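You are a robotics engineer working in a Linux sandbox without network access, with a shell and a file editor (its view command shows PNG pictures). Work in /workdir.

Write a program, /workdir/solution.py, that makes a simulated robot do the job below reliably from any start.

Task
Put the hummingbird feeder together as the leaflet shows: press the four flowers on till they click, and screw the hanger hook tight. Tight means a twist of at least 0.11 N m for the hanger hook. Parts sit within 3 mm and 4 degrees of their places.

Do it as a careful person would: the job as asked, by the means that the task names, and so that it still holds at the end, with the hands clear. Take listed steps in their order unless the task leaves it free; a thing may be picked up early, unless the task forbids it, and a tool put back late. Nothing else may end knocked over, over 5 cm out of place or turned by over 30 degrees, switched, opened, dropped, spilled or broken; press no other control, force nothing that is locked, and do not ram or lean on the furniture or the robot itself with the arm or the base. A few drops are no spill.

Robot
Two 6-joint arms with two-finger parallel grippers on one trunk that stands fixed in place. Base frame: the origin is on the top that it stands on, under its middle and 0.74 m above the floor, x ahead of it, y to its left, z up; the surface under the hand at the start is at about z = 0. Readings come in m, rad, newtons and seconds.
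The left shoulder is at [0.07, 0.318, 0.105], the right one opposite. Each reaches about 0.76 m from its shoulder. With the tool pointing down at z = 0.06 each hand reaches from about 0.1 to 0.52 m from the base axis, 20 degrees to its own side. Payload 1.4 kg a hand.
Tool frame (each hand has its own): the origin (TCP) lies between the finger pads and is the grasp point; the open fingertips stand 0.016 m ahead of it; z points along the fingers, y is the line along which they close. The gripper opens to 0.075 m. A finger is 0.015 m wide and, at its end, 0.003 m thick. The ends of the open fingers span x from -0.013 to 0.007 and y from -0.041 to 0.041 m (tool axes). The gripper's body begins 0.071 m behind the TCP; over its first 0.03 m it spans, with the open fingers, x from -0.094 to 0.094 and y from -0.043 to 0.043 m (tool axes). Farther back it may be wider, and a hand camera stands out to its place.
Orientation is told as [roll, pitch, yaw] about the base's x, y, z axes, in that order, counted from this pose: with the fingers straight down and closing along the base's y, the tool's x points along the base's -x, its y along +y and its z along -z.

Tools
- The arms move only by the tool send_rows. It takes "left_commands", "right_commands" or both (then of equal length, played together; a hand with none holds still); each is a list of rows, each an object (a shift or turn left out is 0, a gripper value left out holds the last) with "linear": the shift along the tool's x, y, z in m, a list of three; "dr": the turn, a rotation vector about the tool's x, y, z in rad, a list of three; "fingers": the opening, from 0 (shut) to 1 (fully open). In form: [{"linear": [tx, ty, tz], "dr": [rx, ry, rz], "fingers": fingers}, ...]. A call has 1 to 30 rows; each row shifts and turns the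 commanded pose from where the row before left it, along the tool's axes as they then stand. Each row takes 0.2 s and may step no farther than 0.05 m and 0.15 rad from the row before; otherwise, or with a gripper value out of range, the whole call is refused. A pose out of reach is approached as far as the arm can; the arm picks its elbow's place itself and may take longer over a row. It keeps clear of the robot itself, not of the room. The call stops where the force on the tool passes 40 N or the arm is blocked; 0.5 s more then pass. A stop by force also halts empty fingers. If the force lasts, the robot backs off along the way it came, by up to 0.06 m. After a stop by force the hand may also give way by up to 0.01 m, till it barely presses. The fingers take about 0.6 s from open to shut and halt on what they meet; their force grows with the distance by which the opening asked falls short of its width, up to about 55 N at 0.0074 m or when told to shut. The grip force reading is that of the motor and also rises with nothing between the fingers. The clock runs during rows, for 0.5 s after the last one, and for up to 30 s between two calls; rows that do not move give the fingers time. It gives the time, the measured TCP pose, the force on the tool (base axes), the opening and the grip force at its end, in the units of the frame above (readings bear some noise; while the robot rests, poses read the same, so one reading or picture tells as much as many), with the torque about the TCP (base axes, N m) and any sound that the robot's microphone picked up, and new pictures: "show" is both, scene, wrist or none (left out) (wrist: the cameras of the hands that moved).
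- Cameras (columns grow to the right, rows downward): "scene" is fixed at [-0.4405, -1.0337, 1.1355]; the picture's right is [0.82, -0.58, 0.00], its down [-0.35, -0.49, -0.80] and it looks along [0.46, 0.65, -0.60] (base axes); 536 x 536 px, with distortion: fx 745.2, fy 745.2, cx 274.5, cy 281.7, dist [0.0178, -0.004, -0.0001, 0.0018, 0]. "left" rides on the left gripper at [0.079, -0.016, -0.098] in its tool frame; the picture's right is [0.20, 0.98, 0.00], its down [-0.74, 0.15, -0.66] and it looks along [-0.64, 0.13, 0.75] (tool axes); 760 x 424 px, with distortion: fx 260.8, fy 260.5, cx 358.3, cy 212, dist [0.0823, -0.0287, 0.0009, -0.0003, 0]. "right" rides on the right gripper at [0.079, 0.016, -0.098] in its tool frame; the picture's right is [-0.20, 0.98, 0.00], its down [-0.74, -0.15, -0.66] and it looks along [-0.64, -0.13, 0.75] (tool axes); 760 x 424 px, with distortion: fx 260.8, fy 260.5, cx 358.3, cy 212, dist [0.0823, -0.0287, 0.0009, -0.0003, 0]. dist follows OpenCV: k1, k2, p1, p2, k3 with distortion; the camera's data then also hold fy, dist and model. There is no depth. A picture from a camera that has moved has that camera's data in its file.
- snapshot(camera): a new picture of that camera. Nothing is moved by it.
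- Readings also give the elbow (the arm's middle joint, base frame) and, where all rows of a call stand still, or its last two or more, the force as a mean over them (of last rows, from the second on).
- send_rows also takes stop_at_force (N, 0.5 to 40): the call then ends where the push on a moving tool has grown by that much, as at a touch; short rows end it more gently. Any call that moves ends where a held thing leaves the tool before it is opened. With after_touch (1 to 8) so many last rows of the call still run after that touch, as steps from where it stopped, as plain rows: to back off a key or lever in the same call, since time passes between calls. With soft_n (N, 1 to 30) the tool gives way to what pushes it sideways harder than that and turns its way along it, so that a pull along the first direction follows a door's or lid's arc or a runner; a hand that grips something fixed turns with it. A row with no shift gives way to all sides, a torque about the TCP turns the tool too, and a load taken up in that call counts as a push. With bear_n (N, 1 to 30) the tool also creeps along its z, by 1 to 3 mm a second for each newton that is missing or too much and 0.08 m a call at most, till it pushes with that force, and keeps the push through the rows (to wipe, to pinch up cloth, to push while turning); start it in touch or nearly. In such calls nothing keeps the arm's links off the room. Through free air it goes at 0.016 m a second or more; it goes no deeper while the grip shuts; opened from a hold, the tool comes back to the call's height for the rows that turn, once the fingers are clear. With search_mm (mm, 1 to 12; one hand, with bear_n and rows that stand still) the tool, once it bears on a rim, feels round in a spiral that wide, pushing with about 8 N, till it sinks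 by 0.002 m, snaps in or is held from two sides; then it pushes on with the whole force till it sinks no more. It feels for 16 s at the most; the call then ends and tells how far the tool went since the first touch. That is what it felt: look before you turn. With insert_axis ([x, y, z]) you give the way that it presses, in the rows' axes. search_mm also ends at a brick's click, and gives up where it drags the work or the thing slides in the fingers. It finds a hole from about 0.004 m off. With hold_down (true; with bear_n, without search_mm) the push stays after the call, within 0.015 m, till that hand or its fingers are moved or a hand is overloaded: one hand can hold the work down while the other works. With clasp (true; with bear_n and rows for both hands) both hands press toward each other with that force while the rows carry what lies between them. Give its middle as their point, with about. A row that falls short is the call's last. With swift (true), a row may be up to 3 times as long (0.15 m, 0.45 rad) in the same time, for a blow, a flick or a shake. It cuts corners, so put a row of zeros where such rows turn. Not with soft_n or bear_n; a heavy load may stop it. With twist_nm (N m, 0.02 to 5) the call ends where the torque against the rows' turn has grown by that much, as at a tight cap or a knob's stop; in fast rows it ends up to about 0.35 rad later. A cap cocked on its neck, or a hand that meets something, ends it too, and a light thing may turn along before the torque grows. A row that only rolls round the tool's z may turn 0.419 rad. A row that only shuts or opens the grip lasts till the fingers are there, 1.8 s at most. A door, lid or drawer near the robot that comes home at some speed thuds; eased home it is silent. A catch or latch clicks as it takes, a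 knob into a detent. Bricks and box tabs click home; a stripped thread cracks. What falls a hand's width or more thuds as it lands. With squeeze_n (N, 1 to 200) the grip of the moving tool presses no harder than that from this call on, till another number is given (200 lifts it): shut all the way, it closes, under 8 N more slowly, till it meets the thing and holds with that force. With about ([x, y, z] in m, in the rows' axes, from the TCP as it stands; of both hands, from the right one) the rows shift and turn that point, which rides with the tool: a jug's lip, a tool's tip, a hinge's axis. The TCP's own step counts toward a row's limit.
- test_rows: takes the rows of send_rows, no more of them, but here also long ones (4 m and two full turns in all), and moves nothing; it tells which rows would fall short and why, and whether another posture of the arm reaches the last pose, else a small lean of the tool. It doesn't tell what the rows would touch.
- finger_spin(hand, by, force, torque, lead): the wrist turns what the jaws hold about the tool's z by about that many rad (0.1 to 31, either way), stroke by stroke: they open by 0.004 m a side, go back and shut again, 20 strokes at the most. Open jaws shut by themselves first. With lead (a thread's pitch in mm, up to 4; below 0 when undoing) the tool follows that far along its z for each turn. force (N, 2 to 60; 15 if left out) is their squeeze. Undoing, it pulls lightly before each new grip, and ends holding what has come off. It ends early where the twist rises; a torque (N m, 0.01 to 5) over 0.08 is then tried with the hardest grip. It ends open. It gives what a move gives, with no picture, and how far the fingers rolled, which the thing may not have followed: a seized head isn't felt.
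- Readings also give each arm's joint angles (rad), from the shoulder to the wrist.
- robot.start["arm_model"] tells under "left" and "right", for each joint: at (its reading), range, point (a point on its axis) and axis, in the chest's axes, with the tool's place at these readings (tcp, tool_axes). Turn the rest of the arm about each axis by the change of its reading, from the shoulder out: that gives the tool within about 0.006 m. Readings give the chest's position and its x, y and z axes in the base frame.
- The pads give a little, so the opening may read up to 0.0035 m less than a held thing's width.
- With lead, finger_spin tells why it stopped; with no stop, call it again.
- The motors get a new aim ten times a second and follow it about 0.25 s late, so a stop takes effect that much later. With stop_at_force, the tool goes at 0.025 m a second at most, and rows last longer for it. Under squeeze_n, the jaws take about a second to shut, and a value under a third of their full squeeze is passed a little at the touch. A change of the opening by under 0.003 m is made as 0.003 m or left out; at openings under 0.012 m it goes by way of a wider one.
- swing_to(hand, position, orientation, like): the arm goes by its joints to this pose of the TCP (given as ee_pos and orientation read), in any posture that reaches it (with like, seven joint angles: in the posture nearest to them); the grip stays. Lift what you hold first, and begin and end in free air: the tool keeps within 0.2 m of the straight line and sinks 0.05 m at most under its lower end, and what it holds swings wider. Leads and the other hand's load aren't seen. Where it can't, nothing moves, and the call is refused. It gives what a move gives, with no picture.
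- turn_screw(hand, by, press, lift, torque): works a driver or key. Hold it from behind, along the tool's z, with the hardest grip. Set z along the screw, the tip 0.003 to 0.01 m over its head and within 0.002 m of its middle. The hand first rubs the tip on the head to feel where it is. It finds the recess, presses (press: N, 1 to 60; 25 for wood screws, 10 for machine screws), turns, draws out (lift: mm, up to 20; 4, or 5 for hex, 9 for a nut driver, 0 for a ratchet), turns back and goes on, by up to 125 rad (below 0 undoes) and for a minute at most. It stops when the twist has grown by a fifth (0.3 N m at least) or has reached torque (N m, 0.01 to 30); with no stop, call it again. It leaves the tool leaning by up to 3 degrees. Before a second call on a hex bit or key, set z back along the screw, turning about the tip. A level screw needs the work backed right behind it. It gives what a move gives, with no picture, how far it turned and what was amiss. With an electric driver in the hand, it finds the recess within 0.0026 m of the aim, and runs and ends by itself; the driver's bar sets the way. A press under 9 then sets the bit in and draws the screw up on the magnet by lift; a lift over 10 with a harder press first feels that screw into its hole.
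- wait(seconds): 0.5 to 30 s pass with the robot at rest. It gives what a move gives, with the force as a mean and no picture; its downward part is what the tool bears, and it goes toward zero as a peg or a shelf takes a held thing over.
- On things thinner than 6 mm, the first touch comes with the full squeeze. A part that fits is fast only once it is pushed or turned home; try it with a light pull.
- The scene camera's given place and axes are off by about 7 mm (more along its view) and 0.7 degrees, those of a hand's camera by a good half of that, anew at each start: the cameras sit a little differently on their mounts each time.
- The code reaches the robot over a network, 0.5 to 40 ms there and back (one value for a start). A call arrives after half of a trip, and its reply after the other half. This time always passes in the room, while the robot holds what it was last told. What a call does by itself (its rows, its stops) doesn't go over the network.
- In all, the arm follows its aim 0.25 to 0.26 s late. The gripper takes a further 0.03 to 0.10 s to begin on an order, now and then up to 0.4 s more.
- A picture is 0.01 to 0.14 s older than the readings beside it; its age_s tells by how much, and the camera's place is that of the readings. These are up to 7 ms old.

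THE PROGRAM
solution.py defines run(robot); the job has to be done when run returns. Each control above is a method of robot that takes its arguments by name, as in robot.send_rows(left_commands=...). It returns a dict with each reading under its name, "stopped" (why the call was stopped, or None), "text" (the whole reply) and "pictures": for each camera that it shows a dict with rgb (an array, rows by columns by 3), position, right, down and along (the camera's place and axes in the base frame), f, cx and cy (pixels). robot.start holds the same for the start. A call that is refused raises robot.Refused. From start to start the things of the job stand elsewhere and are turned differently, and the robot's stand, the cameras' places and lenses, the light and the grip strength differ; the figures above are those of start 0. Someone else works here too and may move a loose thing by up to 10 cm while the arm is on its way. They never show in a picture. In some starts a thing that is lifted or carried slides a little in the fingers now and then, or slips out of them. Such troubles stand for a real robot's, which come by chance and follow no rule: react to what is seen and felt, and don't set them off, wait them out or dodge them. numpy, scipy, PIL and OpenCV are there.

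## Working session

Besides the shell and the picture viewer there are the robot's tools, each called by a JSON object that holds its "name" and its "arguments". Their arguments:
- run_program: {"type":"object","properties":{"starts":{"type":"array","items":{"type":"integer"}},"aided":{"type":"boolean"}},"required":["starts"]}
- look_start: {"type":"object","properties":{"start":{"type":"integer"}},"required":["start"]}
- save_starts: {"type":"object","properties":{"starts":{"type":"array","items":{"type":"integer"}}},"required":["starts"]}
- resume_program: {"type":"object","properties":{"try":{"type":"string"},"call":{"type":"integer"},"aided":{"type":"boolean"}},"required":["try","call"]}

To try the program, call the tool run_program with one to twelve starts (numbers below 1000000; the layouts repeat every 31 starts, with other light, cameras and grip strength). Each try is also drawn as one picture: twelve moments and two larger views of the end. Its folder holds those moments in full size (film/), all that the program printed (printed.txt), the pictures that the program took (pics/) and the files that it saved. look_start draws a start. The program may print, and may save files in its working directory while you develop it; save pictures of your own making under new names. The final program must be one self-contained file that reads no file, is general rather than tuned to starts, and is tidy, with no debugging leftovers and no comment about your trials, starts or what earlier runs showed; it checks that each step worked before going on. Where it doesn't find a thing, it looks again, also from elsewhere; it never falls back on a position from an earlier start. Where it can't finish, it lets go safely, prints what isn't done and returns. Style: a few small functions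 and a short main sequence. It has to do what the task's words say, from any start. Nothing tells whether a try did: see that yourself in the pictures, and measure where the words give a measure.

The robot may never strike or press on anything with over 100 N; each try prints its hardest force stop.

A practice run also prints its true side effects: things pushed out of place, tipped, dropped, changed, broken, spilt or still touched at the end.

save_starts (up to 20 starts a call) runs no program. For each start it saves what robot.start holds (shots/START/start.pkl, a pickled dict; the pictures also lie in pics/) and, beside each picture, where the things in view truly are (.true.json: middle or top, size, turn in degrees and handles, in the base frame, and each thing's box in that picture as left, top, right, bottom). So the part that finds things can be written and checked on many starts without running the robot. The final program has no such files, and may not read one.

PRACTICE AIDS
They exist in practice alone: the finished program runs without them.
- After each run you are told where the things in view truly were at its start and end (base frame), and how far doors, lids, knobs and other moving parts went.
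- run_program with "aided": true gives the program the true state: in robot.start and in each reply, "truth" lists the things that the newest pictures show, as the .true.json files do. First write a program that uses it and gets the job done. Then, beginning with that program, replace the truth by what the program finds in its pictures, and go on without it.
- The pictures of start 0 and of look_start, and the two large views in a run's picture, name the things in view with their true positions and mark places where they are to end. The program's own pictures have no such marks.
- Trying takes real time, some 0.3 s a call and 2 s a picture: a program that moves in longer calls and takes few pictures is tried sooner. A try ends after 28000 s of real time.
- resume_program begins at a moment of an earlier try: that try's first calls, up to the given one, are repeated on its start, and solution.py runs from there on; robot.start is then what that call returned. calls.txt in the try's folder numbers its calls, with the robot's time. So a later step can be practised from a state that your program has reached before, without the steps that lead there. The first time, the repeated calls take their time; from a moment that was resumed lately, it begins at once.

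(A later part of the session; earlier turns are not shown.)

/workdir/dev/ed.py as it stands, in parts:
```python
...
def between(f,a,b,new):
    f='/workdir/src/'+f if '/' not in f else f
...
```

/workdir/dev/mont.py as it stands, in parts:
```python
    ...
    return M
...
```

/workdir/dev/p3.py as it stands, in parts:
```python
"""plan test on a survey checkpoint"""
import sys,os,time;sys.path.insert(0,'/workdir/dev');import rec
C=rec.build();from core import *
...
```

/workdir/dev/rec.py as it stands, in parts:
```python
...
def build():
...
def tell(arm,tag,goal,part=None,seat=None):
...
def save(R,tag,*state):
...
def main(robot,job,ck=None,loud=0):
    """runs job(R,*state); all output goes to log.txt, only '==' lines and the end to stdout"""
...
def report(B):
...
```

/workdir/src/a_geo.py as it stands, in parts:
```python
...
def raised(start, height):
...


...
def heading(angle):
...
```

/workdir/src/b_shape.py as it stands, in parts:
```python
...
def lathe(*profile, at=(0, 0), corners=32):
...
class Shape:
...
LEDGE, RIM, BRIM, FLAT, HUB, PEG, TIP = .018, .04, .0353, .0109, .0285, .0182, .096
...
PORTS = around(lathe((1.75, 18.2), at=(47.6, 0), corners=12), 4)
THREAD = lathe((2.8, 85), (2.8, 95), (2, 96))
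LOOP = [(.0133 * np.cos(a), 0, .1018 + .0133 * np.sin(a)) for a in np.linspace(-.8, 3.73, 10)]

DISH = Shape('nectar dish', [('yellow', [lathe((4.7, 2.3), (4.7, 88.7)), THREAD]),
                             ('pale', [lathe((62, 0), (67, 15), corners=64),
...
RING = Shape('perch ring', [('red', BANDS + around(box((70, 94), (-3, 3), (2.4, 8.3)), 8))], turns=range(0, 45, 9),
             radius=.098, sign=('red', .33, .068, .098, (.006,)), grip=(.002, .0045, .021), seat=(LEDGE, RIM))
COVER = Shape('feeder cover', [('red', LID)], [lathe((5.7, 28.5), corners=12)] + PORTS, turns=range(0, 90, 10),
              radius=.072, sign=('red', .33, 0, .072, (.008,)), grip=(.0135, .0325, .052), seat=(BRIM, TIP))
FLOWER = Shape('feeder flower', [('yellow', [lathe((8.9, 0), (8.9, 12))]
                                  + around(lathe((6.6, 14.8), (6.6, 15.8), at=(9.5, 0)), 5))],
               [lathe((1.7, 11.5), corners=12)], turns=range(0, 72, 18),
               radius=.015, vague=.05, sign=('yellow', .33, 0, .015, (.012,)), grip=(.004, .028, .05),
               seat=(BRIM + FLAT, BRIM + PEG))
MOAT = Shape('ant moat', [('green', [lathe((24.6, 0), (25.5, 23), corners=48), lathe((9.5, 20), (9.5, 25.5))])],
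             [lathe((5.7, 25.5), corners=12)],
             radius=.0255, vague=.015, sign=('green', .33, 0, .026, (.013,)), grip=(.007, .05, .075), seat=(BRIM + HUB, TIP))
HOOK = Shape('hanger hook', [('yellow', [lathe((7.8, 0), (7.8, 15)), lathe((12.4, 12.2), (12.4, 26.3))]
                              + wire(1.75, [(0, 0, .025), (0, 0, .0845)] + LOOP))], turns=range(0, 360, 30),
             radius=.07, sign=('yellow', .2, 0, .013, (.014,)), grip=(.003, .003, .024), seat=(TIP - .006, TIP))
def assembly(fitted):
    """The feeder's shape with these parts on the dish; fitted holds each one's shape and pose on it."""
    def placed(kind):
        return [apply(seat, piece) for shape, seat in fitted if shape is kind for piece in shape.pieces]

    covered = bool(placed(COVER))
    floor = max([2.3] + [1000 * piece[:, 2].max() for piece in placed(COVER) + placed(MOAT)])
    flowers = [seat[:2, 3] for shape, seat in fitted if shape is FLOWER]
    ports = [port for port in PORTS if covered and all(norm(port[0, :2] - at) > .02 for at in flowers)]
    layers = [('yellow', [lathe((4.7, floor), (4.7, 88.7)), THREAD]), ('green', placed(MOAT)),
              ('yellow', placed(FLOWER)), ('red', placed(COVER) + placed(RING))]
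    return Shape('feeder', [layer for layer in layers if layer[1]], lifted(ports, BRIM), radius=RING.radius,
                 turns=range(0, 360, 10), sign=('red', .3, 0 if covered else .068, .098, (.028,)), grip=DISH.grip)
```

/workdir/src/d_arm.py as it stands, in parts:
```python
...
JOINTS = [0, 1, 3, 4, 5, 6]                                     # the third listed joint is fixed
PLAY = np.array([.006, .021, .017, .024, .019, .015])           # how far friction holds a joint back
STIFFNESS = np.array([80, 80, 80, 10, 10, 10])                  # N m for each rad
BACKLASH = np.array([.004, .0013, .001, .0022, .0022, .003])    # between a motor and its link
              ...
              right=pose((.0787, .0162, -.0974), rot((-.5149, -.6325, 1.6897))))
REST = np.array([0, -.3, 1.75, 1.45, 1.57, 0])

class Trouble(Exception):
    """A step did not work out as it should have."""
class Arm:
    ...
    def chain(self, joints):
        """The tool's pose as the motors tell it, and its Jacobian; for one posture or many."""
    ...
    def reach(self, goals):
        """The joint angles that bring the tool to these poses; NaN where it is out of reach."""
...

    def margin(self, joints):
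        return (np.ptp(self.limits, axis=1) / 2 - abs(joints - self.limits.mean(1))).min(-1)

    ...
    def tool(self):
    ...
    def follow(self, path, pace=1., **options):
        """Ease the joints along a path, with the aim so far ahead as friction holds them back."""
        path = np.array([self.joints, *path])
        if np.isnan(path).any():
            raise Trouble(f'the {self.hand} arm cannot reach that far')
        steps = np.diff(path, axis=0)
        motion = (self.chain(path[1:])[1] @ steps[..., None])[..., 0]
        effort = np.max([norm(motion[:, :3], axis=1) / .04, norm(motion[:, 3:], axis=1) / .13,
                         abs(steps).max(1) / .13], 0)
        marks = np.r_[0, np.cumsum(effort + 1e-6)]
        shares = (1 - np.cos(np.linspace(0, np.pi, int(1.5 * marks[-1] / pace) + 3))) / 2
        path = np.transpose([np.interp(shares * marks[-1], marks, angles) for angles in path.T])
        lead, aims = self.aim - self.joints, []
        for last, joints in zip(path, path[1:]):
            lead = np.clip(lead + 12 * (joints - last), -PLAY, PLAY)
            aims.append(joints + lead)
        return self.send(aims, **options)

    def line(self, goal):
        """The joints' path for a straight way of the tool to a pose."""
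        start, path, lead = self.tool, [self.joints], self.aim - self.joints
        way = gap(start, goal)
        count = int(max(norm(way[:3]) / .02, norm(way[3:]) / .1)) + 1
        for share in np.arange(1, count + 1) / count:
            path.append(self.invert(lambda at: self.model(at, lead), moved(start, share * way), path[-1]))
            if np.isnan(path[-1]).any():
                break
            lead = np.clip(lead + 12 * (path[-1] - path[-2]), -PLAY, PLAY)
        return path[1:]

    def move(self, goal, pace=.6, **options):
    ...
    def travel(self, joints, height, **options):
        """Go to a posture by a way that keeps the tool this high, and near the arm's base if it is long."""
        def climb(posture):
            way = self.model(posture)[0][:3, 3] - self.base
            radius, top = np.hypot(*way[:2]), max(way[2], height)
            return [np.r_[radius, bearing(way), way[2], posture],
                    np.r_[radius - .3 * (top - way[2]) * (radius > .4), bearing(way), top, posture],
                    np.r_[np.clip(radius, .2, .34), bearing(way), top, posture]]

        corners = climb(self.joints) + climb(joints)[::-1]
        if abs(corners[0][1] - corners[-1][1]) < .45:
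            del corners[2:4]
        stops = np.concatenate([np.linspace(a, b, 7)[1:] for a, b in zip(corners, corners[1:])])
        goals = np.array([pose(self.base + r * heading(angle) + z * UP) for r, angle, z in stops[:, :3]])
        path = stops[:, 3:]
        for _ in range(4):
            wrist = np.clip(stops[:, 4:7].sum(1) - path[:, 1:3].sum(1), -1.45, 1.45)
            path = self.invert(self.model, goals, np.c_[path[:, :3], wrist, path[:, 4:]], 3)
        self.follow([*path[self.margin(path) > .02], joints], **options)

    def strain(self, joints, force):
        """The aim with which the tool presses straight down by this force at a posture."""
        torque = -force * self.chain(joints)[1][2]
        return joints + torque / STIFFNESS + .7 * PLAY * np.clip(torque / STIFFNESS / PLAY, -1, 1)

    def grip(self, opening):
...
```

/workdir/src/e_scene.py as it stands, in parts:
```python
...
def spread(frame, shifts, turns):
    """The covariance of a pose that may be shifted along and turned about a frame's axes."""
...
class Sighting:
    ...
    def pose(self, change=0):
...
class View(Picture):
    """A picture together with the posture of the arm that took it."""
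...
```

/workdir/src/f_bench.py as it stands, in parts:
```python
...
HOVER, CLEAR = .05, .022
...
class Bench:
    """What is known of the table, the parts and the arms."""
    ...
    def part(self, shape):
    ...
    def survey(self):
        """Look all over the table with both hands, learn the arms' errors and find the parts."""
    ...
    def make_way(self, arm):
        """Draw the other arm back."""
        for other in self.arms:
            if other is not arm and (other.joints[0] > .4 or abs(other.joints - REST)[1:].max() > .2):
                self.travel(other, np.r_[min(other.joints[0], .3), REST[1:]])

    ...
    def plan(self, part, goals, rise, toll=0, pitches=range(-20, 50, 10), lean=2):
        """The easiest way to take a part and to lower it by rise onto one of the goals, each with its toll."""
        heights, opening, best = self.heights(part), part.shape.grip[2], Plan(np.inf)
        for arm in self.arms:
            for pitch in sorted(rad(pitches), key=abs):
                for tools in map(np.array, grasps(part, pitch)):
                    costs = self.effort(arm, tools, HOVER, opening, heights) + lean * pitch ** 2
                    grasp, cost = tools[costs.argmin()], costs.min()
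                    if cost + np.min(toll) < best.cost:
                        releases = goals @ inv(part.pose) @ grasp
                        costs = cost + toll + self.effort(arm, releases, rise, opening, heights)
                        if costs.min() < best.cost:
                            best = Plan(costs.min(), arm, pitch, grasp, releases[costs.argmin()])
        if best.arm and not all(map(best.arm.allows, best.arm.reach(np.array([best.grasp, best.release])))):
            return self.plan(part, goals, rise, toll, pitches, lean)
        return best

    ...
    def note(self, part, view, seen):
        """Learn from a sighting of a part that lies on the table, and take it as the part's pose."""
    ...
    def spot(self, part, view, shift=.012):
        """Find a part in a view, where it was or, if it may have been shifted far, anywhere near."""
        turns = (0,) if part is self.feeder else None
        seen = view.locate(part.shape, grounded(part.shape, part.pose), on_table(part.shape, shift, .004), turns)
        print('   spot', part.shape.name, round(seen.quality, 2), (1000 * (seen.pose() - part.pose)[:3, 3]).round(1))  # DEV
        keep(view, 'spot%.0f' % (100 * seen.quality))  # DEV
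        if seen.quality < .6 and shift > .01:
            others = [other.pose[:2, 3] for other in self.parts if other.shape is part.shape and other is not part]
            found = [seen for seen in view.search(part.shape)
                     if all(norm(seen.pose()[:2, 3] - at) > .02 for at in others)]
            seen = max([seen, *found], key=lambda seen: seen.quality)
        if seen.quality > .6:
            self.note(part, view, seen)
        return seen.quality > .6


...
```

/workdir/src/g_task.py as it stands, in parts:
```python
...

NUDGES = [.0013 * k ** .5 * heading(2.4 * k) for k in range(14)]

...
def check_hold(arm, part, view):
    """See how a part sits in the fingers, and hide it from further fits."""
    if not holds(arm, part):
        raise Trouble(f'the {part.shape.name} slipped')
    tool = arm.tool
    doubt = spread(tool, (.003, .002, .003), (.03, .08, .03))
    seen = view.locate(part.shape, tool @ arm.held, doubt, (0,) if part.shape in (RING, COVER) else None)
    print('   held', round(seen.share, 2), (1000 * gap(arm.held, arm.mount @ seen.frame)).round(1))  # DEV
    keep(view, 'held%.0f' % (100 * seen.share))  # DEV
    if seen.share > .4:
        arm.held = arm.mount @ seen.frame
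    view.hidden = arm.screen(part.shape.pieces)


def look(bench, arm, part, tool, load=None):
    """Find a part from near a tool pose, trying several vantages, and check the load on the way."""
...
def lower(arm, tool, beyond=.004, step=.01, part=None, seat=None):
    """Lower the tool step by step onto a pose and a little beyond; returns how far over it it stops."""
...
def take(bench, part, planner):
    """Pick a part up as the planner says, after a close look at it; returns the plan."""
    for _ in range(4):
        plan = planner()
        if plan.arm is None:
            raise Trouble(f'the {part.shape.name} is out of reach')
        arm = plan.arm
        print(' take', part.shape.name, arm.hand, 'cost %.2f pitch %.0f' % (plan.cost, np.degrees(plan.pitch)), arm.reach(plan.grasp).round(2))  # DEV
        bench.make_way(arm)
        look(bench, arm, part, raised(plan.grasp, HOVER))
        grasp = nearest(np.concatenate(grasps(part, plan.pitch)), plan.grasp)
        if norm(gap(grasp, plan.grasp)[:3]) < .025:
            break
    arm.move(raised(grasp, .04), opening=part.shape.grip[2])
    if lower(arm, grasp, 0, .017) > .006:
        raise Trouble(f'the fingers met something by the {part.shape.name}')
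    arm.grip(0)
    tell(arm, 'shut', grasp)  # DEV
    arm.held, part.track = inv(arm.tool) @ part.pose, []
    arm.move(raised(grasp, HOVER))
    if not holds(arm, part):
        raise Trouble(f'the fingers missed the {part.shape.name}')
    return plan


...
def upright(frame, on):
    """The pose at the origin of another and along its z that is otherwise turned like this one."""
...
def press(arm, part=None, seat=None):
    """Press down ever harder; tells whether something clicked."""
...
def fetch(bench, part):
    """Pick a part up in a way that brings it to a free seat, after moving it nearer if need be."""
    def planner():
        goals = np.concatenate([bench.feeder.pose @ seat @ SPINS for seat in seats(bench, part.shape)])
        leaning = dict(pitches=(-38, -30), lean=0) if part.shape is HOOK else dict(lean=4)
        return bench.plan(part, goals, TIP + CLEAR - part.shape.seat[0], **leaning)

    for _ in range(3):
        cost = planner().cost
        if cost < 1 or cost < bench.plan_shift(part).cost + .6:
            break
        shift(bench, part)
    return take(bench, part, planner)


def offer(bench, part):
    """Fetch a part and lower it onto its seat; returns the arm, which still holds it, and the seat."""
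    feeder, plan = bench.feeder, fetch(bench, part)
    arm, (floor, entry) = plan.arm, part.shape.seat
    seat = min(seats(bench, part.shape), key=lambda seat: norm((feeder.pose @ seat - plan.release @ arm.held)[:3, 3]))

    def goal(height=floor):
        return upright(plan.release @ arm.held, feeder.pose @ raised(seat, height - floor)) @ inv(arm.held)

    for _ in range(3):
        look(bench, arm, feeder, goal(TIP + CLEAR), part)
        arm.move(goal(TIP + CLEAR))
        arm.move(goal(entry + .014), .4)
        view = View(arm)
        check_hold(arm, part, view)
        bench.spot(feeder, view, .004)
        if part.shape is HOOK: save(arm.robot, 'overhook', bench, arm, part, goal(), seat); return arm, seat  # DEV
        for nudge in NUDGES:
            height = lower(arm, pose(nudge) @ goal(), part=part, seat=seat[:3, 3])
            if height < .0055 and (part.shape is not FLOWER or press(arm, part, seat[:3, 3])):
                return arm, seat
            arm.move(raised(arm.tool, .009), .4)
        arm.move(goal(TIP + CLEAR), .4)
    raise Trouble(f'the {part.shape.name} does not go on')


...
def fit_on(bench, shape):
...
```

```bash
cd /workdir && cat > /tmp/e.py <<'E'
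import sys;sys.path.insert(0,'/workdir/dev');from ed import *
sub('d_arm.py',"PLAY = np.array([.006, .021, .017, .024, .019, .015])           # how far friction holds a joint back\n",
"PLAY = np.array([[-.006, 0, -.023, -.024, -.019, -.015],        # how far friction holds a joint back, each way\n                 [.006, 0, .016, .021, .019, .015]])\nLOADED = np.outer([-.085, .07], [0, 1, 0, 0, 0, 0])             # and how much more for each metre of lever\n")
sub('d_arm.py',"    def margin(self, joints):","""    def play(self, joints):
        return PLAY + LOADED * max(abs(self.chain(joints)[1][2, 1]), .15)

    def margin(self, joints):""")
sub('d_arm.py',"lead = np.clip(lead + 12 * (joints - last), -PLAY, PLAY)","lead = np.clip(lead + 12 * (joints - last), *self.play(joints))")
sub('d_arm.py',"lead = np.clip(lead + 12 * (path[-1] - path[-2]), -PLAY, PLAY)","lead = np.clip(lead + 12 * (path[-1] - path[-2]), *self.play(path[-1]))")
sub('d_arm.py',"""        torque = -force * self.chain(joints)[1][2]
        return joints + torque / STIFFNESS + .7 * PLAY * np.clip(torque / STIFFNESS / PLAY, -1, 1)""",
"""        bend = -force * self.chain(joints)[1][2] / STIFFNESS
        return joints + bend + .7 * np.clip(bend, *self.play(joints))""")
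sub('f_bench.py',"""            if other is not arm and (other.joints[0] > .4 or abs(other.joints - REST)[1:].max() > .2):
                self.travel(other, np.r_[min(other.joints[0], .3), REST[1:]])""","""            if other is not arm and abs(other.joints - REST).max() > .2:
                self.travel(other, REST)""")
sub('d_arm.py',"REST = np.array([0, -.3,","REST = np.array([-.3, -.3,")
sub('f_bench.py',"""        if best.arm and not all(map(best.arm.allows, best.arm.reach(np.array([best.grasp, best.release])))):
            return self.plan(part, goals, rise, toll, pitches, lean)
""","")
between('g_task.py',"    for _ in range(4):\n        plan = planner()","        look(bench, arm, part, raised(plan.grasp","""    for _ in range(12):
        plan = planner()
        if plan.arm is None:
            raise Trouble(f'the {part.shape.name} is out of reach')
        arm = plan.arm
        print(' take', part.shape.name, arm.hand, 'cost %.2f pitch %.0f' % (plan.cost, np.degrees(plan.pitch)), arm.reach(plan.grasp).round(2))  # DEV
        bench.make_way(arm)
        if not all(map(arm.allows, arm.reach(np.array([plan.grasp, plan.release])))):
            continue
""")
sub('g_task.py',"""            break
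    arm.move(raised(grasp, .04)""","""            break
    else:
        raise Trouble(f'there is no way to take the {part.shape.name}')
    arm.move(raised(grasp, .04)""")
sub('b_shape.py',"radius=.015, vague=.05","radius=.015, vague=.15")
sub('g_task.py',"doubt = spread(tool, (.003, .002, .003), (.03, .08, .03))","doubt = spread(tool, (.003, .002, .0015), (.03, .06, .03))")
between('g_task.py',"    for _ in range(3):\n        look(bench, arm, feeder","    raise Trouble(f'the {part.shape.name} does not go on')","""    for nudges in np.reshape(NUDGES, (3, -1, 3)):
        look(bench, arm, feeder, goal(TIP + CLEAR), part)
        arm.move(goal(TIP + CLEAR))
        arm.move(goal(entry + .014), .4)
        for nudge in nudges:
            view = View(arm)
            check_hold(arm, part, view)
            bench.spot(feeder, view, .004)
            if part.shape is HOOK: save(arm.robot, 'overhook', bench, arm, part, goal(), seat); return arm, seat  # DEV
            height = lower(arm, pose(nudge) @ goal(), part=part, seat=seat[:3, 3])
            if height < .0055 and (part.shape is not FLOWER or press(arm, part, seat[:3, 3])):
                return arm, seat
            if part.shape is FLOWER:
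                arm.held = inv(arm.tool) @ raised(arm.tool @ arm.held, np.clip(entry - floor - height, -.003, .003))
            arm.move(raised(arm.tool, .012), .4)
        arm.move(goal(TIP + CLEAR), .4)
""")
sub('g_task.py',"NUDGES = [.0013 * k ** .5 * heading(2.4 * k) for k in range(14)]","NUDGES = [.001 * max(k - 1, 0) ** .5 * heading(2.4 * k) for k in range(18)]")
E
python /tmp/e.py && cat > solution.py <<'E'
import sys; sys.path.insert(0,'/workdir/dev')
import rec
C=rec.build();from core import *
def job(R):
    B=Bench(R);B.survey();rec.save(R,'survey',B);rec.report(B)
    for k,s in enumerate((RING,COVER,FLOWER,FLOWER,FLOWER,FLOWER,MOAT)):
        fit_on(B,s);rec.save(R,f'p{k}',B)
    offer(B,B.part(HOOK))
def run(robot): rec.main(robot,job)
E
python dev/p3.py | tail -5
```

```text
[[ 0.24  0.3   0.2  -0.   -0.3   1.76  1.45  1.57 -0.  ]
 [ 0.24  0.3   0.2  -0.   -0.3   1.76  1.45  1.57 -0.  ]
 [ 0.24  0.3   0.2   0.   -0.28  1.75  1.45  1.57 -0.  ]
 [ 0.25  0.3   0.2   0.   -0.24  1.72  1.44  1.57 -0.  ]
 [  nan   nan   nan   nan   nan   nan   nan   nan   nan]]
```

```bash
cd /workdir && cat > /tmp/e.py <<'E'
import sys;sys.path.insert(0,'/workdir/dev');from ed import *
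sub('g_task.py',"            if part.shape is FLOWER:\n","            if part.shape is FLOWER and height > .0055:\n")
E
python /tmp/e.py && cat > solution.py <<'E'
import sys; sys.path.insert(0,'/workdir/dev')
import rec
C=rec.build();from core import *
def job(R):
    B=Bench(R);B.survey();rec.save(R,'survey',B);rec.report(B)
    for k,s in enumerate((RING,COVER,MOAT)):
        fit_on(B,s);rec.save(R,f'p{k}',B)
    offer(B,B.part(HOOK))
def run(robot): rec.main(robot,job)
E
```

```text
(no output)
```

{"name": "run_program", "arguments": {"starts": [1,29,22], "aided": true}}

```text
start 1: the program ran to its end; ended at 347 s after 233 calls; force stops 0; side effects: none; picture: runs/014_start1/film.png
truly, at the start (base frame, m): nectar dish middle [0.197, -0.005, 0.048], turned -108.0 degrees; perch ring middle [0.371, 0.234, 0.006], turned -89.0 degrees; feeder cover middle [0.465, -0.269, 0.015], turned 109.0 degrees; ant moat middle [0.209, 0.234, 0.013], turned -78.0 degrees; feeder flower middle [0.224, -0.136, 0.008], turned 11.0 degrees; feeder flower middle [0.276, -0.308, 0.008], turned 105.0 degrees; feeder flower middle [0.33, -0.02, 0.008], turned 179.0 degrees; feeder flower middle [0.446, -0.069, 0.008], turned 11.0 degrees; hanger hook middle [0.222, 0.371, 0.011], turned -17.0 degrees; hook block middle [0.395, 0.415, 0.01], turned -90.0 degrees; feeder leaflet middle [0.594, 0.099, 0.133], turned -88.0 degrees; yellow plant label middle [0.441, 0.6, 0.03], turned -90.0 degrees; purple pot middle [0.352, 0.612, 0.037], turned -90.0 degrees; blue pot middle [0.265, 0.612, 0.037], turned -90.0 degrees; pink plant label middle [0.439, 0.64, 0.03], turned -90.0 degrees; label stand middle [0.44, 0.66, 0.011], turned -90.0 degrees
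truly, at the end (base frame, m): nectar dish middle [0.2, -0.005, 0.048], turned -108.0 degrees; perch ring middle [0.199, -0.005, 0.024], turned -178.0 degrees; feeder cover middle [0.201, -0.005, 0.05], turned -157.0 degrees; ant moat middle [0.2, -0.006, 0.077], turned -173.0 degrees; feeder flower middle [0.276, -0.308, 0.008], turned 105.0 degrees; feeder flower middle [0.33, -0.02, 0.008], turned 179.0 degrees; feeder flower middle [0.446, -0.069, 0.008], turned 11.0 degrees; hanger hook middle [0.362, 0.126, 0.009], turned -107.0 degrees; feeder leaflet middle [0.594, 0.099, 0.133], turned -88.0 degrees; hook block middle [0.395, 0.415, 0.01], turned -90.0 degrees
survey@63 p0@93 p1@127 p2@167
    raise Trouble(f'the {part.shape.name} is out of reach')
core.Trouble: the hanger hook is out of reach

start 29: the program ran to its end; ended at 281 s after 194 calls; force stops 0; side effects: hf hanger is still touched; picture: runs/014_start29/film.png
truly, at the start (base frame, m): nectar dish middle [0.307, -0.22, 0.048], turned 62.0 degrees; perch ring middle [0.308, 0.002, 0.006], turned -87.0 degrees; feeder cover middle [0.411, -0.469, 0.015], turned 3.0 degrees; ant moat middle [0.065, -0.089, 0.013], turned -171.0 degrees; feeder flower middle [0.148, -0.248, 0.008], turned -89.0 degrees; feeder flower middle [0.174, -0.451, 0.008], turned 106.0 degrees; feeder flower middle [0.103, -0.536, 0.008], turned 165.0 degrees; feeder flower middle [0.294, -0.484, 0.008], turned 34.0 degrees; hanger hook middle [0.367, 0.19, 0.011], turned -42.0 degrees; yellow plant label middle [0.391, 0.35, 0.03], turned -90.0 degrees; pink plant label middle [0.389, 0.39, 0.03], turned -90.0 degrees; purple pot middle [0.302, 0.362, 0.037], turned -90.0 degrees; hook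 block middle [0.416, 0.186, 0.01], turned -102.0 degrees; purple plant label middle [0.389, 0.43, 0.03], turned -90.0 degrees; label stand middle [0.39, 0.41, 0.011], turned -90.0 degrees; blue plant label middle [0.389, 0.47, 0.03], turned -90.0 degrees
truly, at the end (base frame, m): nectar dish middle [0.255, -0.177, 0.048], turned 61.0 degrees; perch ring middle [0.256, -0.178, 0.024], turned -83.0 degrees; feeder cover middle [0.256, -0.177, 0.05], turned 36.0 degrees; ant moat middle [0.255, -0.177, 0.077], turned 59.0 degrees; feeder flower middle [0.148, -0.248, 0.008], turned -89.0 degrees; feeder flower middle [0.174, -0.451, 0.008], turned 106.0 degrees; feeder flower middle [0.103, -0.536, 0.008], turned 165.0 degrees; feeder flower middle [0.294, -0.484, 0.008], turned 34.0 degrees; hanger hook middle [0.255, -0.167, 0.169], turned 42.0 degrees; feeder leaflet middle [0.549, -0.11, 0.133], turned -89.0 degrees; hook block middle [0.418, 0.184, 0.01], turned -102.0 degrees
survey@64 p0@102 p1@136 p2@168 overhook@194
   spot feeder 0.0 [-0.9 -0.1 -1.3]
== checkpoint overhook call 194 t 281 cpu 23 real 345

start 22: the program ran to its end; ended at 296 s after 202 calls; force stops 0; side effects: hf hanger is still touched; picture: runs/014_start22/film.png
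truly, at the start (base frame, m): nectar dish middle [0.365, 0.145, 0.048], turned 175.0 degrees; perch ring middle [0.224, 0.385, 0.006], turned 87.0 degrees; feeder cover middle [0.408, -0.159, 0.015], turned -41.0 degrees; ant moat middle [0.415, 0.394, 0.013], turned -25.0 degrees; feeder flower middle [0.264, -0.137, 0.008], turned -132.0 degrees; feeder flower middle [0.132, 0.112, 0.008], turned 96.0 degrees; feeder flower middle [0.297, -0.004, 0.008], turned 39.0 degrees; hanger hook middle [0.524, 0.512, 0.009], turned 97.0 degrees; feeder leaflet middle [0.597, 0.211, 0.133], turned -93.0 degrees; hook block middle [0.435, 0.532, 0.01], turned -79.0 degrees; yellow plant label middle [0.441, 0.7, 0.03], turned -90.0 degrees; purple pot middle [0.352, 0.712, 0.037], turned -90.0 degrees
truly, at the end (base frame, m): nectar dish middle [0.368, 0.145, 0.048], turned 173.0 degrees; perch ring middle [0.368, 0.145, 0.024], turned -56.0 degrees; feeder cover middle [0.368, 0.145, 0.05], turned 5.0 degrees; ant moat middle [0.368, 0.144, 0.077], turned -64.0 degrees; feeder flower middle [0.264, -0.137, 0.008], turned -132.0 degrees; feeder flower middle [0.216, 0.123, 0.008], turned -69.0 degrees; feeder flower middle [0.132, 0.112, 0.008], turned 96.0 degrees; hanger hook middle [0.365, 0.143, 0.164], turned 102.0 degrees; feeder leaflet middle [0.597, 0.211, 0.133], turned -93.0 degrees; hook block middle [0.435, 0.532, 0.01], turned -79.0 degrees
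survey@61 p0@93 p1@128 p2@159 overhook@202
   spot feeder 0.0 [-1.4  0.2 -1.3]
== checkpoint overhook call 202 t 296 cpu 22 real 359
```

```bash
cd /workdir && for s in 1 29 22; do echo S$s; cut -c1-170 runs/014_start$s/log.txt | sed -n '/checkpoint p2/,$p' | grep -v "down [1-9]"| head -40; done; for s in 29 22; do ls runs/014_start$s/pics/*.png | tail -2; done
```

```text
S1
== checkpoint p2 call 167 t 260 cpu 20 real 312
 take hanger hook left cost 2.29 pitch 0 [-0.62 -0.15  2.39  0.88  1.58  0.67]
   vantage [0. 0. 0.] -0.97
   spot hanger hook 0.92 [-1.6  2.4 -1.5]
  [180 278s] down 0 e[0.2 0.  1.7] 0.5d f[-1  1  4] w24.1 
  [181 279s] shut e[0.  0.  1.7] 0.5d f[0 1 6] w2.9 
   held 0.9 [  0.3  -0.8   0.5 -25.8  11.6  13.6]
  [187 292s] down 0 e[ 1.2 -0.8  2.5] 0.6d f[1 0 2] w2.9 
  [188 293s] down -2 e[-1.1  0.6 -1.1] 0.5d f[ 0 -1  2] w2.9 
 take hanger hook left cost 2.28 pitch 0 [0.49 0.44 1.68 0.99 1.57 0.19]
   vantage [0. 0. 0.] -0.94
   spot hanger hook 0.85 [-3.  -7.1 -7.3]
  [203 309s] down 0 e[-0.1 -1.3 -0.3] 0.3d f[ 1 -1  3] w24.1 
  [204 310s] shut e[-0.2 -1.2 -0.3] 0.3d f[ 1 -1  4] w2.9 
   held 0.88 [  -2.    -2.1   -0.3 -383.    55.9  -17.7]
  [211 320s] down -2 e[ 0.8  0.9 -1.4] 0.6d f[ 5 -4 -1] w2.9 
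 take hanger hook left cost 2.25 pitch 10 [0.51 0.29 1.87 0.77 1.61 0.19]
   vantage [0.04 0.   0.  ] -0.9
   spot hanger hook 0.83 [-2.1  1.2 -7.6]
  [223 334s] down 0 e[ 1.1  0.6 -0.3] 0.4d f[0 0 3] w23.9 
  [224 335s] shut e[ 1.4  1.  -0.4] 0.6d f[0 1 5] w2.9 
   held 0.72 [  0.6   0.9  -0.4 126.2   8.2   7.8]
  [231 345s] down -2 e[ 0.2 -0.  -1.1] 0.3d f[ 5 -3  1] w2.9 
Traceback (most recent call last):
  File "/workdir/dev/rec.py", line 92, in main
    with contextlib.redirect_stdout(out): job(R,*state)
                                          ~~~^^^^^^^^^^
  File "solution.py", line 8, in job
    offer(B,B.part(HOOK))
    ~~~~~^^^^^^^^^^^^^^^^
  File "/tmp/core_56063.py", line 1100, in offer
    feeder, plan = bench.feeder, fetch(bench, part)
                                 ~~~~~^^^^^^^^^^^^^
  File "/tmp/core_56063.py", line 1095, in fetch
    return take(bench, part, planner)
  File "/tmp/core_56063.py", line 1016, in take
    raise Trouble(f'the {part.shape.name} is out of reach')
core.Trouble: the hanger hook is out of reach
S29
== checkpoint p2 call 168 t 243 cpu 22 real 299
 take hanger hook left cost 0.53 pitch -38 [ 0.72  0.37  2.1   0.74  2.26 -1.56]
   vantage [-0.04  0.    0.  ] -0.89
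   spot hanger hook 0.76 [ 2.2 -4.   2.3]
  [181 263s] down 0 e[ 0.1  1.1 -0.8] 0.5d f[-1  0  3] w23.5 
  [182 264s] shut e[ 0.6  0.5 -0.9] 0.5d f[ 0 -1  4] w2.9 
   vantage [0.04 0.   0.  ] -0.73
   held 0.92 [  -0.4    0.3    0.5 1699.7   59.1 1096. ]
   spot feeder 0.69 [-8.  -4.  -1.9]
   held 0.91 [  -0.8    0.1    0.8 1452.3  -18.1  900.8]
   spot feeder 0.0 [-0.9 -0.1 -1.3]
== checkpoint overhook call 194 t 281 cpu 23 real 345
S22
== checkpoint p2 call 159 t 234 cpu 20 real 284
 take hanger hook left cost 1.10 pitch 20 [-0.47  0.75  1.19  0.84  1.42 -0.37]
   vantage [0. 0. 0.] -0.95
   spot hanger hook 0.77 [0.4 1.2 0.5]
  [169 248s] down 0 e[-0.  -0.8  2.3] 0.3d f[10  5  1] w24.5 
  [170 248s] shut e[ 0.2 -0.6  2.4] 0.4d f[9 4 0] w2.9 
   held 1.0 [   -0.1    -0.6     0.6 -1292.5    -5.6   666.2]
  [177 262s] down -1 e[-0.3  0.3 -0.6] 0.3d f[0 2 2] w2.9 
  [178 263s] down -2 e[-0.9  0.2 -1.6] 0.4d f[2 1 1] w2.9 
 take hanger hook left cost 0.13 pitch -30 [-0.7   0.17  2.27  0.99  1.08  0.89]
   vantage [-0.04  0.    0.  ] -0.89
   spot hanger hook 0.79 [-0.3 -1.5 -6. ]
  [190 277s] down 0 e[0.4 0.6 1.6] 0.2d f[2 0 3] w24.2 
  [191 278s] shut e[0.6 0.2 1.4] 0.5d f[0 0 4] w2.9 
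   vantage [ 0.08 -0.06  0.  ] -0.64
   held 0.73 [   0.    -0.1    1.  1000.3   -1.   443.3]
   spot feeder 0.62 [ 0.1  2.1 -2.4]
   held 0.84 [  -0.3    0.2    0.8 -565.9    7.7 -215.4]
   spot feeder 0.0 [-1.4  0.2 -1.3]
== checkpoint overhook call 202 t 296 cpu 22 real 359
runs/014_start29/pics/220_left.png
runs/014_start29/pics/224_left.png
runs/014_start22/pics/230_left.png
runs/014_start22/pics/234_left.png
```

```bash
cd /workdir && python dev/mont.py dev/a.png 2 1 runs/014_start29/pics/220_left.png runs/014_start29/pics/224_left.png runs/014_start22/pics/230_left.png runs/014_start22/pics/234_left.png && ls runs/014_start29/film
```

```text
00_0s.png
01_19s.png
02_40s.png
03_54s.png
04_76s.png
05_93s.png
06_130s.png
07_157s.png
08_184s.png
09_208s.png
10_247s.png
11_281s.png
```

View /workdir/dev/a.png

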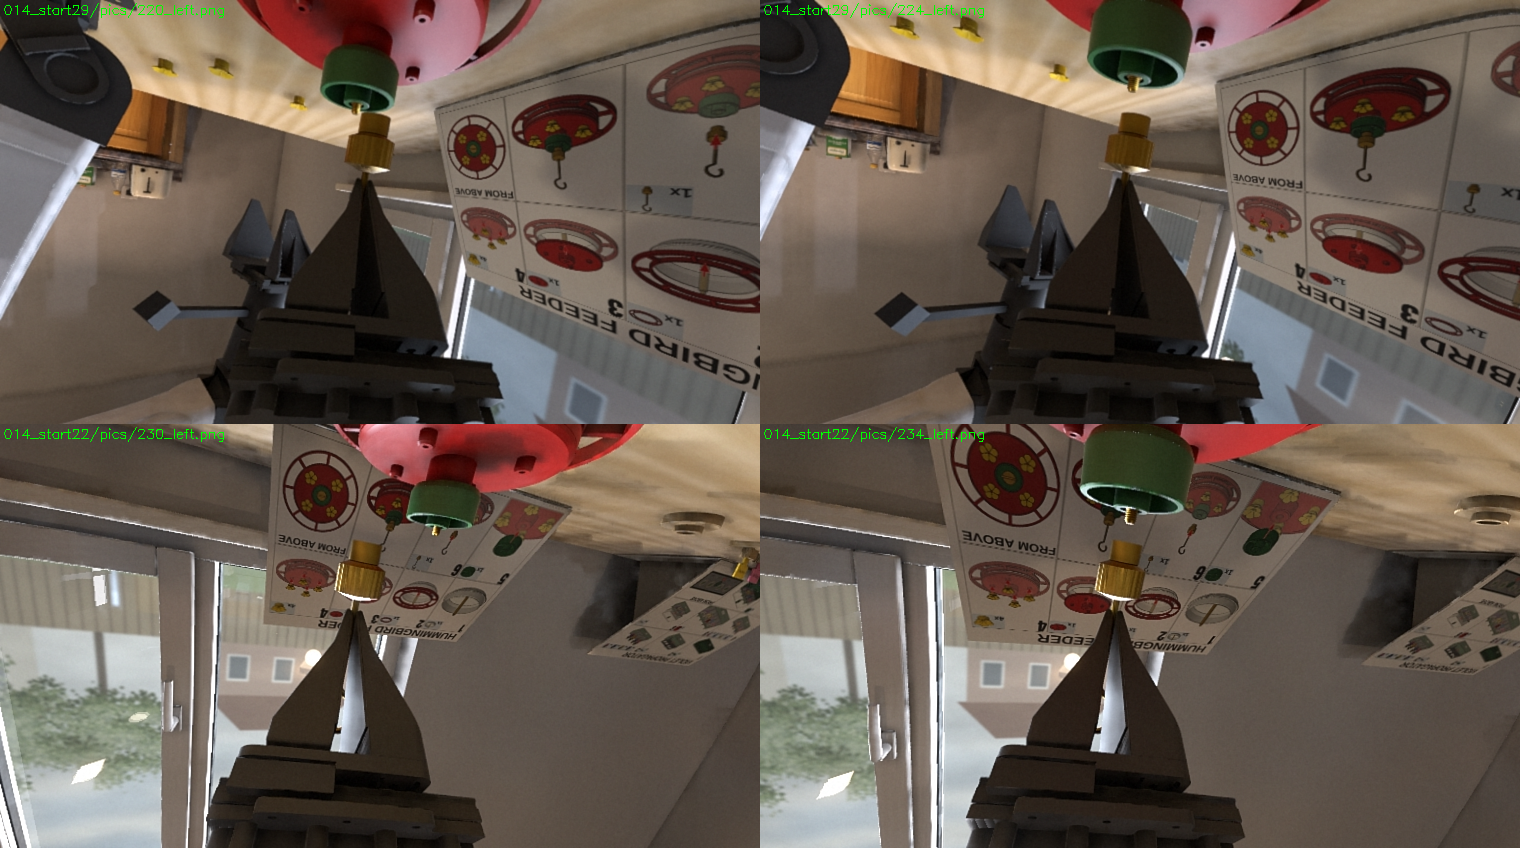

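```bash
cd /workdir && python dev/mont.py dev/a.png 4 1 $(ls runs/014_start29/fit*.jpg | tail -4) $(ls runs/014_start22/fit*.jpg | tail -4) && python -c "
import cv2;a=cv2.imread('/workdir/dev/a.png');print(a.shape)"
```

```text
(660, 1880, 3)
```

View /workdir/dev/a.png

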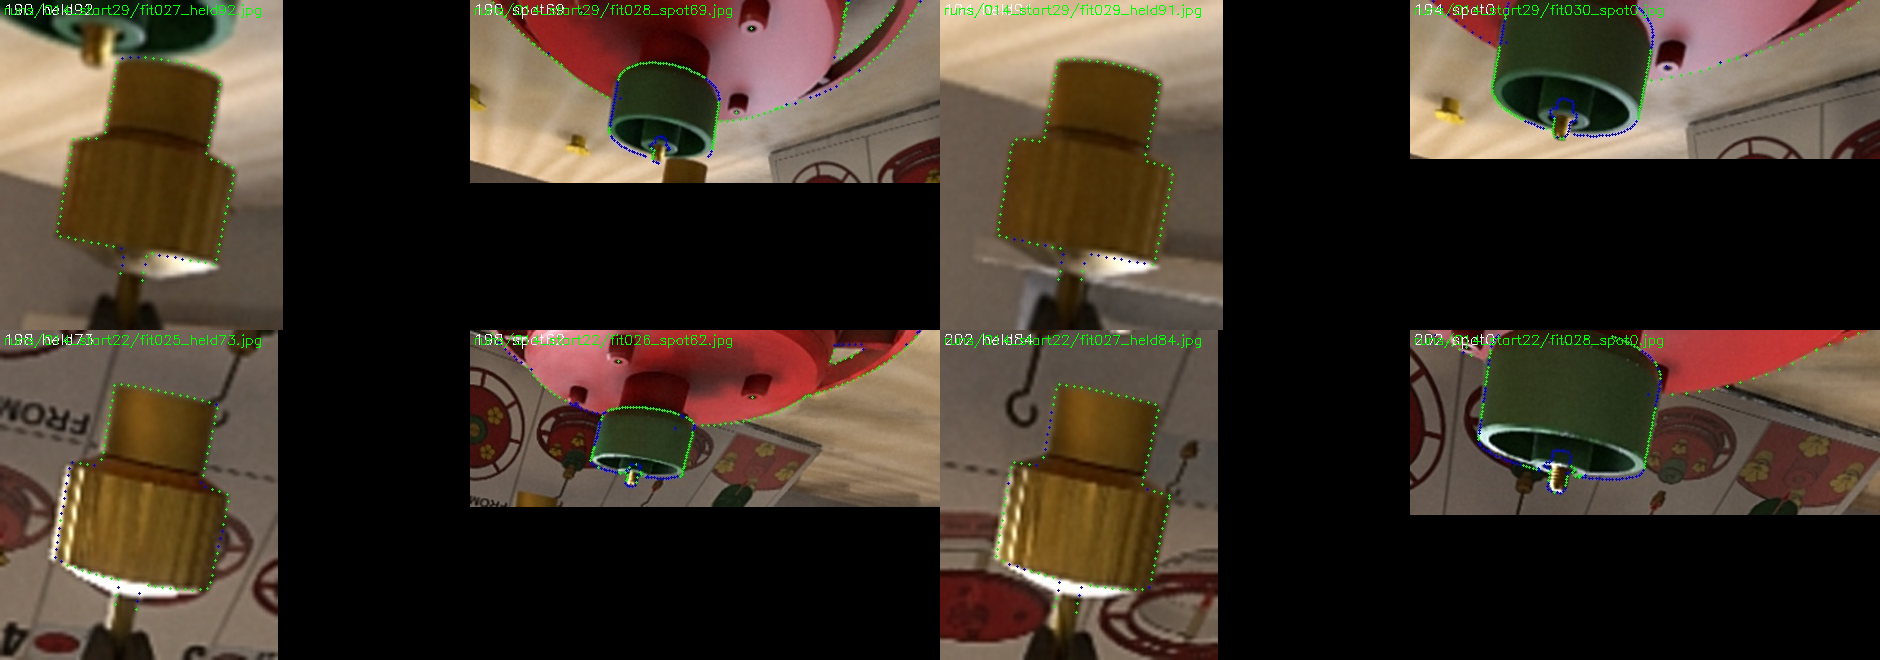

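```bash
cd /workdir && cat > /tmp/e.py <<'E'
import sys;sys.path.insert(0,'/workdir/dev');from ed import *
sub('b_shape.py',"lathe((12.4, 12.2), (12.4, 26.3))","lathe((8, 11.5), (12.4, 13), (12.4, 26), (2, 30.5))")
sub('b_shape.py',"""    layers = [('yellow', [lathe((4.7, floor), (4.7, 88.7)), THREAD]), ('green', placed(MOAT)),""",
"""    rod = [np.maximum(piece, (-1, -1, floor)) for piece in ROD if piece[:, 2].max() > floor]
    layers = [('yellow', rod), ('green', placed(MOAT)),""")
sub('b_shape.py',"floor = max([2.3] + [1000 * piece[:, 2].max() for piece in placed(COVER) + placed(MOAT)])","floor = max([0] + [piece[:, 2].max() for piece in placed(COVER) + placed(MOAT)])")
sub('b_shape.py',"THREAD = lathe((2.8, 85), (2.8, 95), (2, 96))","ROD = [lathe((4.7, 2.3), (4.7, 88.7)), lathe((2.8, 85), (2.8, 95), (2, 96))]")
sub('b_shape.py',"[('yellow', [lathe((4.7, 2.3), (4.7, 88.7)), THREAD]),","[('yellow', ROD),")
sub('f_bench.py',"""        if seen.quality > .6:
            self.note(part, view, seen)
        return seen.quality > .6
""","""        found = (seen.quality if shift > .01 else seen.share) > .6
        if found:
            self.note(part, view, seen)
        return found
""")
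sub('f_bench.py',"round(seen.quality, 2), (1000 * (seen.pose() - part.pose)","round(seen.quality, 2), round(seen.share, 2), (1000 * (seen.pose() - part.pose)")
E
python /tmp/e.py && cat > solution.py <<'E'
import sys; sys.path.insert(0,'/workdir/dev')
import rec
C=rec.build();from core import *
def job(R,B,arm,part,g0,seat):
    feeder=B.feeder;feeder.shape=assembly(B.fitted)
    def goal(h): return upright(g0@arm.held,feeder.pose@pose(h*UP))@inv(arm.held)
    v=View(arm);check_hold(arm,part,v);B.spot(feeder,v,.004)
    lower(arm,goal(.090),.003,.004,part=part,seat=seat[:3,3])
    v=View(arm);check_hold(arm,part,v);B.spot(feeder,v,.004);print(gap(feeder.pose,arm.tool@arm.held).round(4))
    print([t for t in R.truth if t['name'] in('hanger hook','nectar dish','ant moat')])
    rec.save(R,'on',B,arm,part,g0,seat)
    arm.grip(.012);R.snapshot(camera=arm.hand);tell(arm,'open',arm.tool,part,seat[:3,3])
    arm.grip(.05);R.wait(seconds=1);R.snapshot(camera=arm.hand);tell(arm,'open',arm.tool,part,seat[:3,3])
    print([t for t in R.truth if t['name'] in('hanger hook',)])
    rec.save(R,'free',B,arm,part,g0,seat)
def run(robot):
    rec.main(robot,job,'/workdir/runs/014_start%d/ck_overhook.pkl'%(29 if robot.start['t']<290 else 22))
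E
```

```text
(no output)
```

{"name": "resume_program", "arguments": {"try": "014_start29", "call": 194, "aided": true}}

```text
start 29: the program ran to its end; ended at 2257 s after 1760 calls; force stops 0; side effects: none; picture: runs/015_start29/film.png
truly, at the start (base frame, m): nectar dish middle [0.307, -0.22, 0.048], turned 62.0 degrees; perch ring middle [0.308, 0.002, 0.006], turned -87.0 degrees; feeder cover middle [0.411, -0.469, 0.015], turned 3.0 degrees; ant moat middle [0.065, -0.089, 0.013], turned -171.0 degrees; feeder flower middle [0.148, -0.248, 0.008], turned -89.0 degrees; feeder flower middle [0.174, -0.451, 0.008], turned 106.0 degrees; feeder flower middle [0.103, -0.536, 0.008], turned 165.0 degrees; feeder flower middle [0.294, -0.484, 0.008], turned 34.0 degrees; hanger hook middle [0.367, 0.19, 0.011], turned -42.0 degrees; yellow plant label middle [0.391, 0.35, 0.03], turned -90.0 degrees; pink plant label middle [0.389, 0.39, 0.03], turned -90.0 degrees; purple pot middle [0.302, 0.362, 0.037], turned -90.0 degrees; hook block middle [0.416, 0.186, 0.01], turned -102.0 degrees; purple plant label middle [0.389, 0.43, 0.03], turned -90.0 degrees; label stand middle [0.39, 0.41, 0.011], turned -90.0 degrees; blue plant label middle [0.389, 0.47, 0.03], turned -90.0 degrees
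truly, at the end (base frame, m): nectar dish middle [0.252, -0.173, 0.048], turned 97.0 degrees; perch ring middle [0.253, -0.173, 0.024], turned -48.0 degrees; feeder cover middle [0.251, -0.172, 0.05], turned 72.0 degrees; ant moat middle [0.252, -0.172, 0.077], turned 95.0 degrees; feeder flower middle [0.148, -0.248, 0.008], turned -89.0 degrees; feeder flower middle [0.174, -0.451, 0.008], turned 106.0 degrees; feeder flower middle [0.103, -0.536, 0.008], turned 165.0 degrees; feeder flower middle [0.294, -0.484, 0.008], turned 34.0 degrees; hanger hook middle [0.252, -0.173, 0.153], turned 45.0 degrees; feeder leaflet middle [0.549, -0.11, 0.133], turned -89.0 degrees; hook block middle [0.418, 0.184, 0.01], turned -102.0 degrees
on@1949 free@1954
[{'name': 'hanger hook', 'centre': [0.252, -0.173, 0.153], 'size': [0.031, 0.025, 0.117], 'yaw': 45.0, 'tilt': 0, 'foot_top_z': [0.094, 0.211]}]
== checkpoint free call 1954 t 2257 cpu 12 real 5275
```

```bash
cd /workdir; cut -c1-200 runs/015_start29/log.txt | (head -22; echo ...; tail -14); ls runs/015_start29/pics | tail -6
```

```text
   held 0.85 [  -0.2    0.2    0.7 1349.    26.9  857.4]
   spot feeder 0.0 0.56 [-1.2  0.3 -1. ]
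  [198 285s] down 14 e[-0.3  2.2 -9.7] 1.4d f[-3  9 -2] w2.9 | true z 96 tilt 0 off [0 8] dish [0.255, -0.177] t0
  [199 286s] down 0 e[ 1.8 -4.1  2.3] 0.1d f[ 1 -1  6] w2.9 | true z 94 tilt 1 off [0 1] dish [0.256, -0.176] t1
  [200 288s] down -1 e[-0.6 -0.7  4.2] 0.6d f[ 6 -9  2] w2.9 | true z 95 tilt 1 off [0 2] dish [0.254, -0.174] t1
  [201 289s] down -1 e[-0.6 -0.5  3.9] 0.7d f[ 4 -9  1] w2.9 | true z 95 tilt 1 off [0 1] dish [0.254, -0.173] t1
  [202 290s] down -1 e[-0.3 -0.5  4.4] 0.7d f[ 3 -9  2] w2.9 | true z 95 tilt 1 off [0 2] dish [0.254, -0.173] t1
  [203 291s] down -1 e[-1.1  0.1  3.7] 0.8d f[  2 -10   1] w2.9 | true z 95 tilt 1 off [0 2] dish [0.254, -0.172] t1
  [204 292s] down -1 e[-0.9 -0.1  4.4] 0.9d f[-1 -4  6] w2.9 | true z 94 tilt 1 off [0 2] dish [0.254, -0.172] t1
  [205 293s] down -1 e[-0.9 -0.2  3.7] 0.9d f[-3  1  5] w2.9 | true z 94 tilt 1 off [0 2] dish [0.254, -0.172] t1
  [206 294s] down -1 e[-0.5 -0.2  4. ] 0.9d f[-2  2  6] w2.9 | true z 95 tilt 1 off [0 2] dish [0.254, -0.172] t1
  [207 295s] down -1 e[-0.1  0.1  4.1] 0.9d f[ 0 -1  7] w2.9 | true z 95 tilt 1 off [0 2] dish [0.254, -0.172] t1
  [208 296s] down -1 e[-0.  0.  4.] 1.0d f[-2  1  6] w2.9 | true z 95 tilt 1 off [1 2] dish [0.254, -0.172] t1
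  [209 298s] down -1 e[0.2 0.1 4. ] 1.0d f[-2  3  6] w2.9 | true z 95 tilt 1 off [1 2] dish [0.254, -0.172] t1
  [210 299s] down -1 e[0.4 0.  4. ] 0.9d f[-2  1  6] w2.9 | true z 95 tilt 1 off [0 2] dish [0.255, -0.172] t1
  [211 300s] down -1 e[0.5 0.1 3.8] 0.9d f[-2 -1  6] w2.9 | true z 94 tilt 1 off [0 2] dish [0.255, -0.172] t1
  [212 301s] down -1 e[0.7 0.1 4. ] 0.9d f[-2  0  6] w2.9 | true z 94 tilt 1 off [0 2] dish [0.255, -0.172] t1
  [213 302s] down -1 e[1.1 0.2 4. ] 0.9d f[-2  0  5] w2.9 | true z 94 tilt 1 off [0 2] dish [0.255, -0.172] t1
  [214 303s] down -1 e[1.1 0.3 4. ] 0.9d f[-2  3  5] w2.9 | true z 94 tilt 1 off [0 2] dish [0.255, -0.172] t1
  [215 304s] down -1 e[1.7 0.5 3.9] 0.9d f[-2  3  4] w2.9 | true z 94 tilt 1 off [0 2] dish [0.255, -0.172] t1
  [216 305s] down -1 e[1.5 0.5 4. ] 0.9d f[0 4 4] w2.9 | true z 94 tilt 1 off [0 1] dish [0.255, -0.172] t1
  [217 306s] down -1 e[1.4 0.4 4.1] 0.9d f[2 1 6] w2.9 | true z 94 tilt 1 off [0 1] dish [0.255, -0.172] t1
...
  [1943 2248s] down -2 e[-0.7  0.7  3.6] 1.0d f[-4  7  1] w2.9 | true z 94 tilt 0 off [0 0] dish [0.251, -0.171] t0
  [1944 2249s] down -2 e[-0.3  0.1  3.7] 1.0d f[-4  8  0] w2.9 | true z 94 tilt 0 off [1 0] dish [0.251, -0.172] t0
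  [1945 2250s] down -3 e[ 0.6 -0.6  3.8] 1.0d f[-3  7  0] w2.9 | true z 94 tilt 0 off [0 0] dish [0.252, -0.172] t0
  [1946 2251s] down -3 e[ 0.4 -0.7  3.8] 1.0d f[-2  5  3] w2.9 | true z 94 tilt 0 off [0 1] dish [0.252, -0.173] t0
  [1947 2252s] down -3 e[ 0.3 -1.   4.5] 1.1d f[0 1 6] w2.9 | true z 94 tilt 0 off [0 0] dish [0.252, -0.173] t0
   held 0.92 [ -0.    0.5   0.  865.3 -14.1 567.3]
   spot feeder 0.44 0.47 [ 0.9  3.  -1.4]
[ 0.0018 -0.0017  0.0918 -0.0546 -0.0052  1.105 ]
[{'name': 'nectar dish', 'centre': [0.252, -0.173, 0.048], 'size': [0.145, 0.145, 0.096], 'yaw': 96.0, 'tilt': 0, 'foot_top_z': [0.0, 0.096]}, {'name': 'ant moat', 'centre': [0.252, -0.172, 0.077], 's
== checkpoint on call 1949 t 2253 cpu 12 real 5267
  [1951 2255s] open e[0. 0. 0.] 0.0d f[-1  0  5] w12.0 | true z 94 tilt 0 off [0 0] dish [0.252, -0.173] t0
  [1954 2257s] open e[0. 0. 0.] 0.0d f[0 0 2] w50.2 | true z 94 tilt 0 off [0 0] dish [0.252, -0.173] t0
[{'name': 'hanger hook', 'centre': [0.252, -0.173, 0.153], 'size': [0.031, 0.025, 0.117], 'yaw': 45.0, 'tilt': 0, 'foot_top_z': [0.094, 0.211]}]
== checkpoint free call 1954 t 2257 cpu 12 real 5275
2025_left.json
2025_left.png
225_left.json
225_left.png
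228_left.json
228_left.png
```

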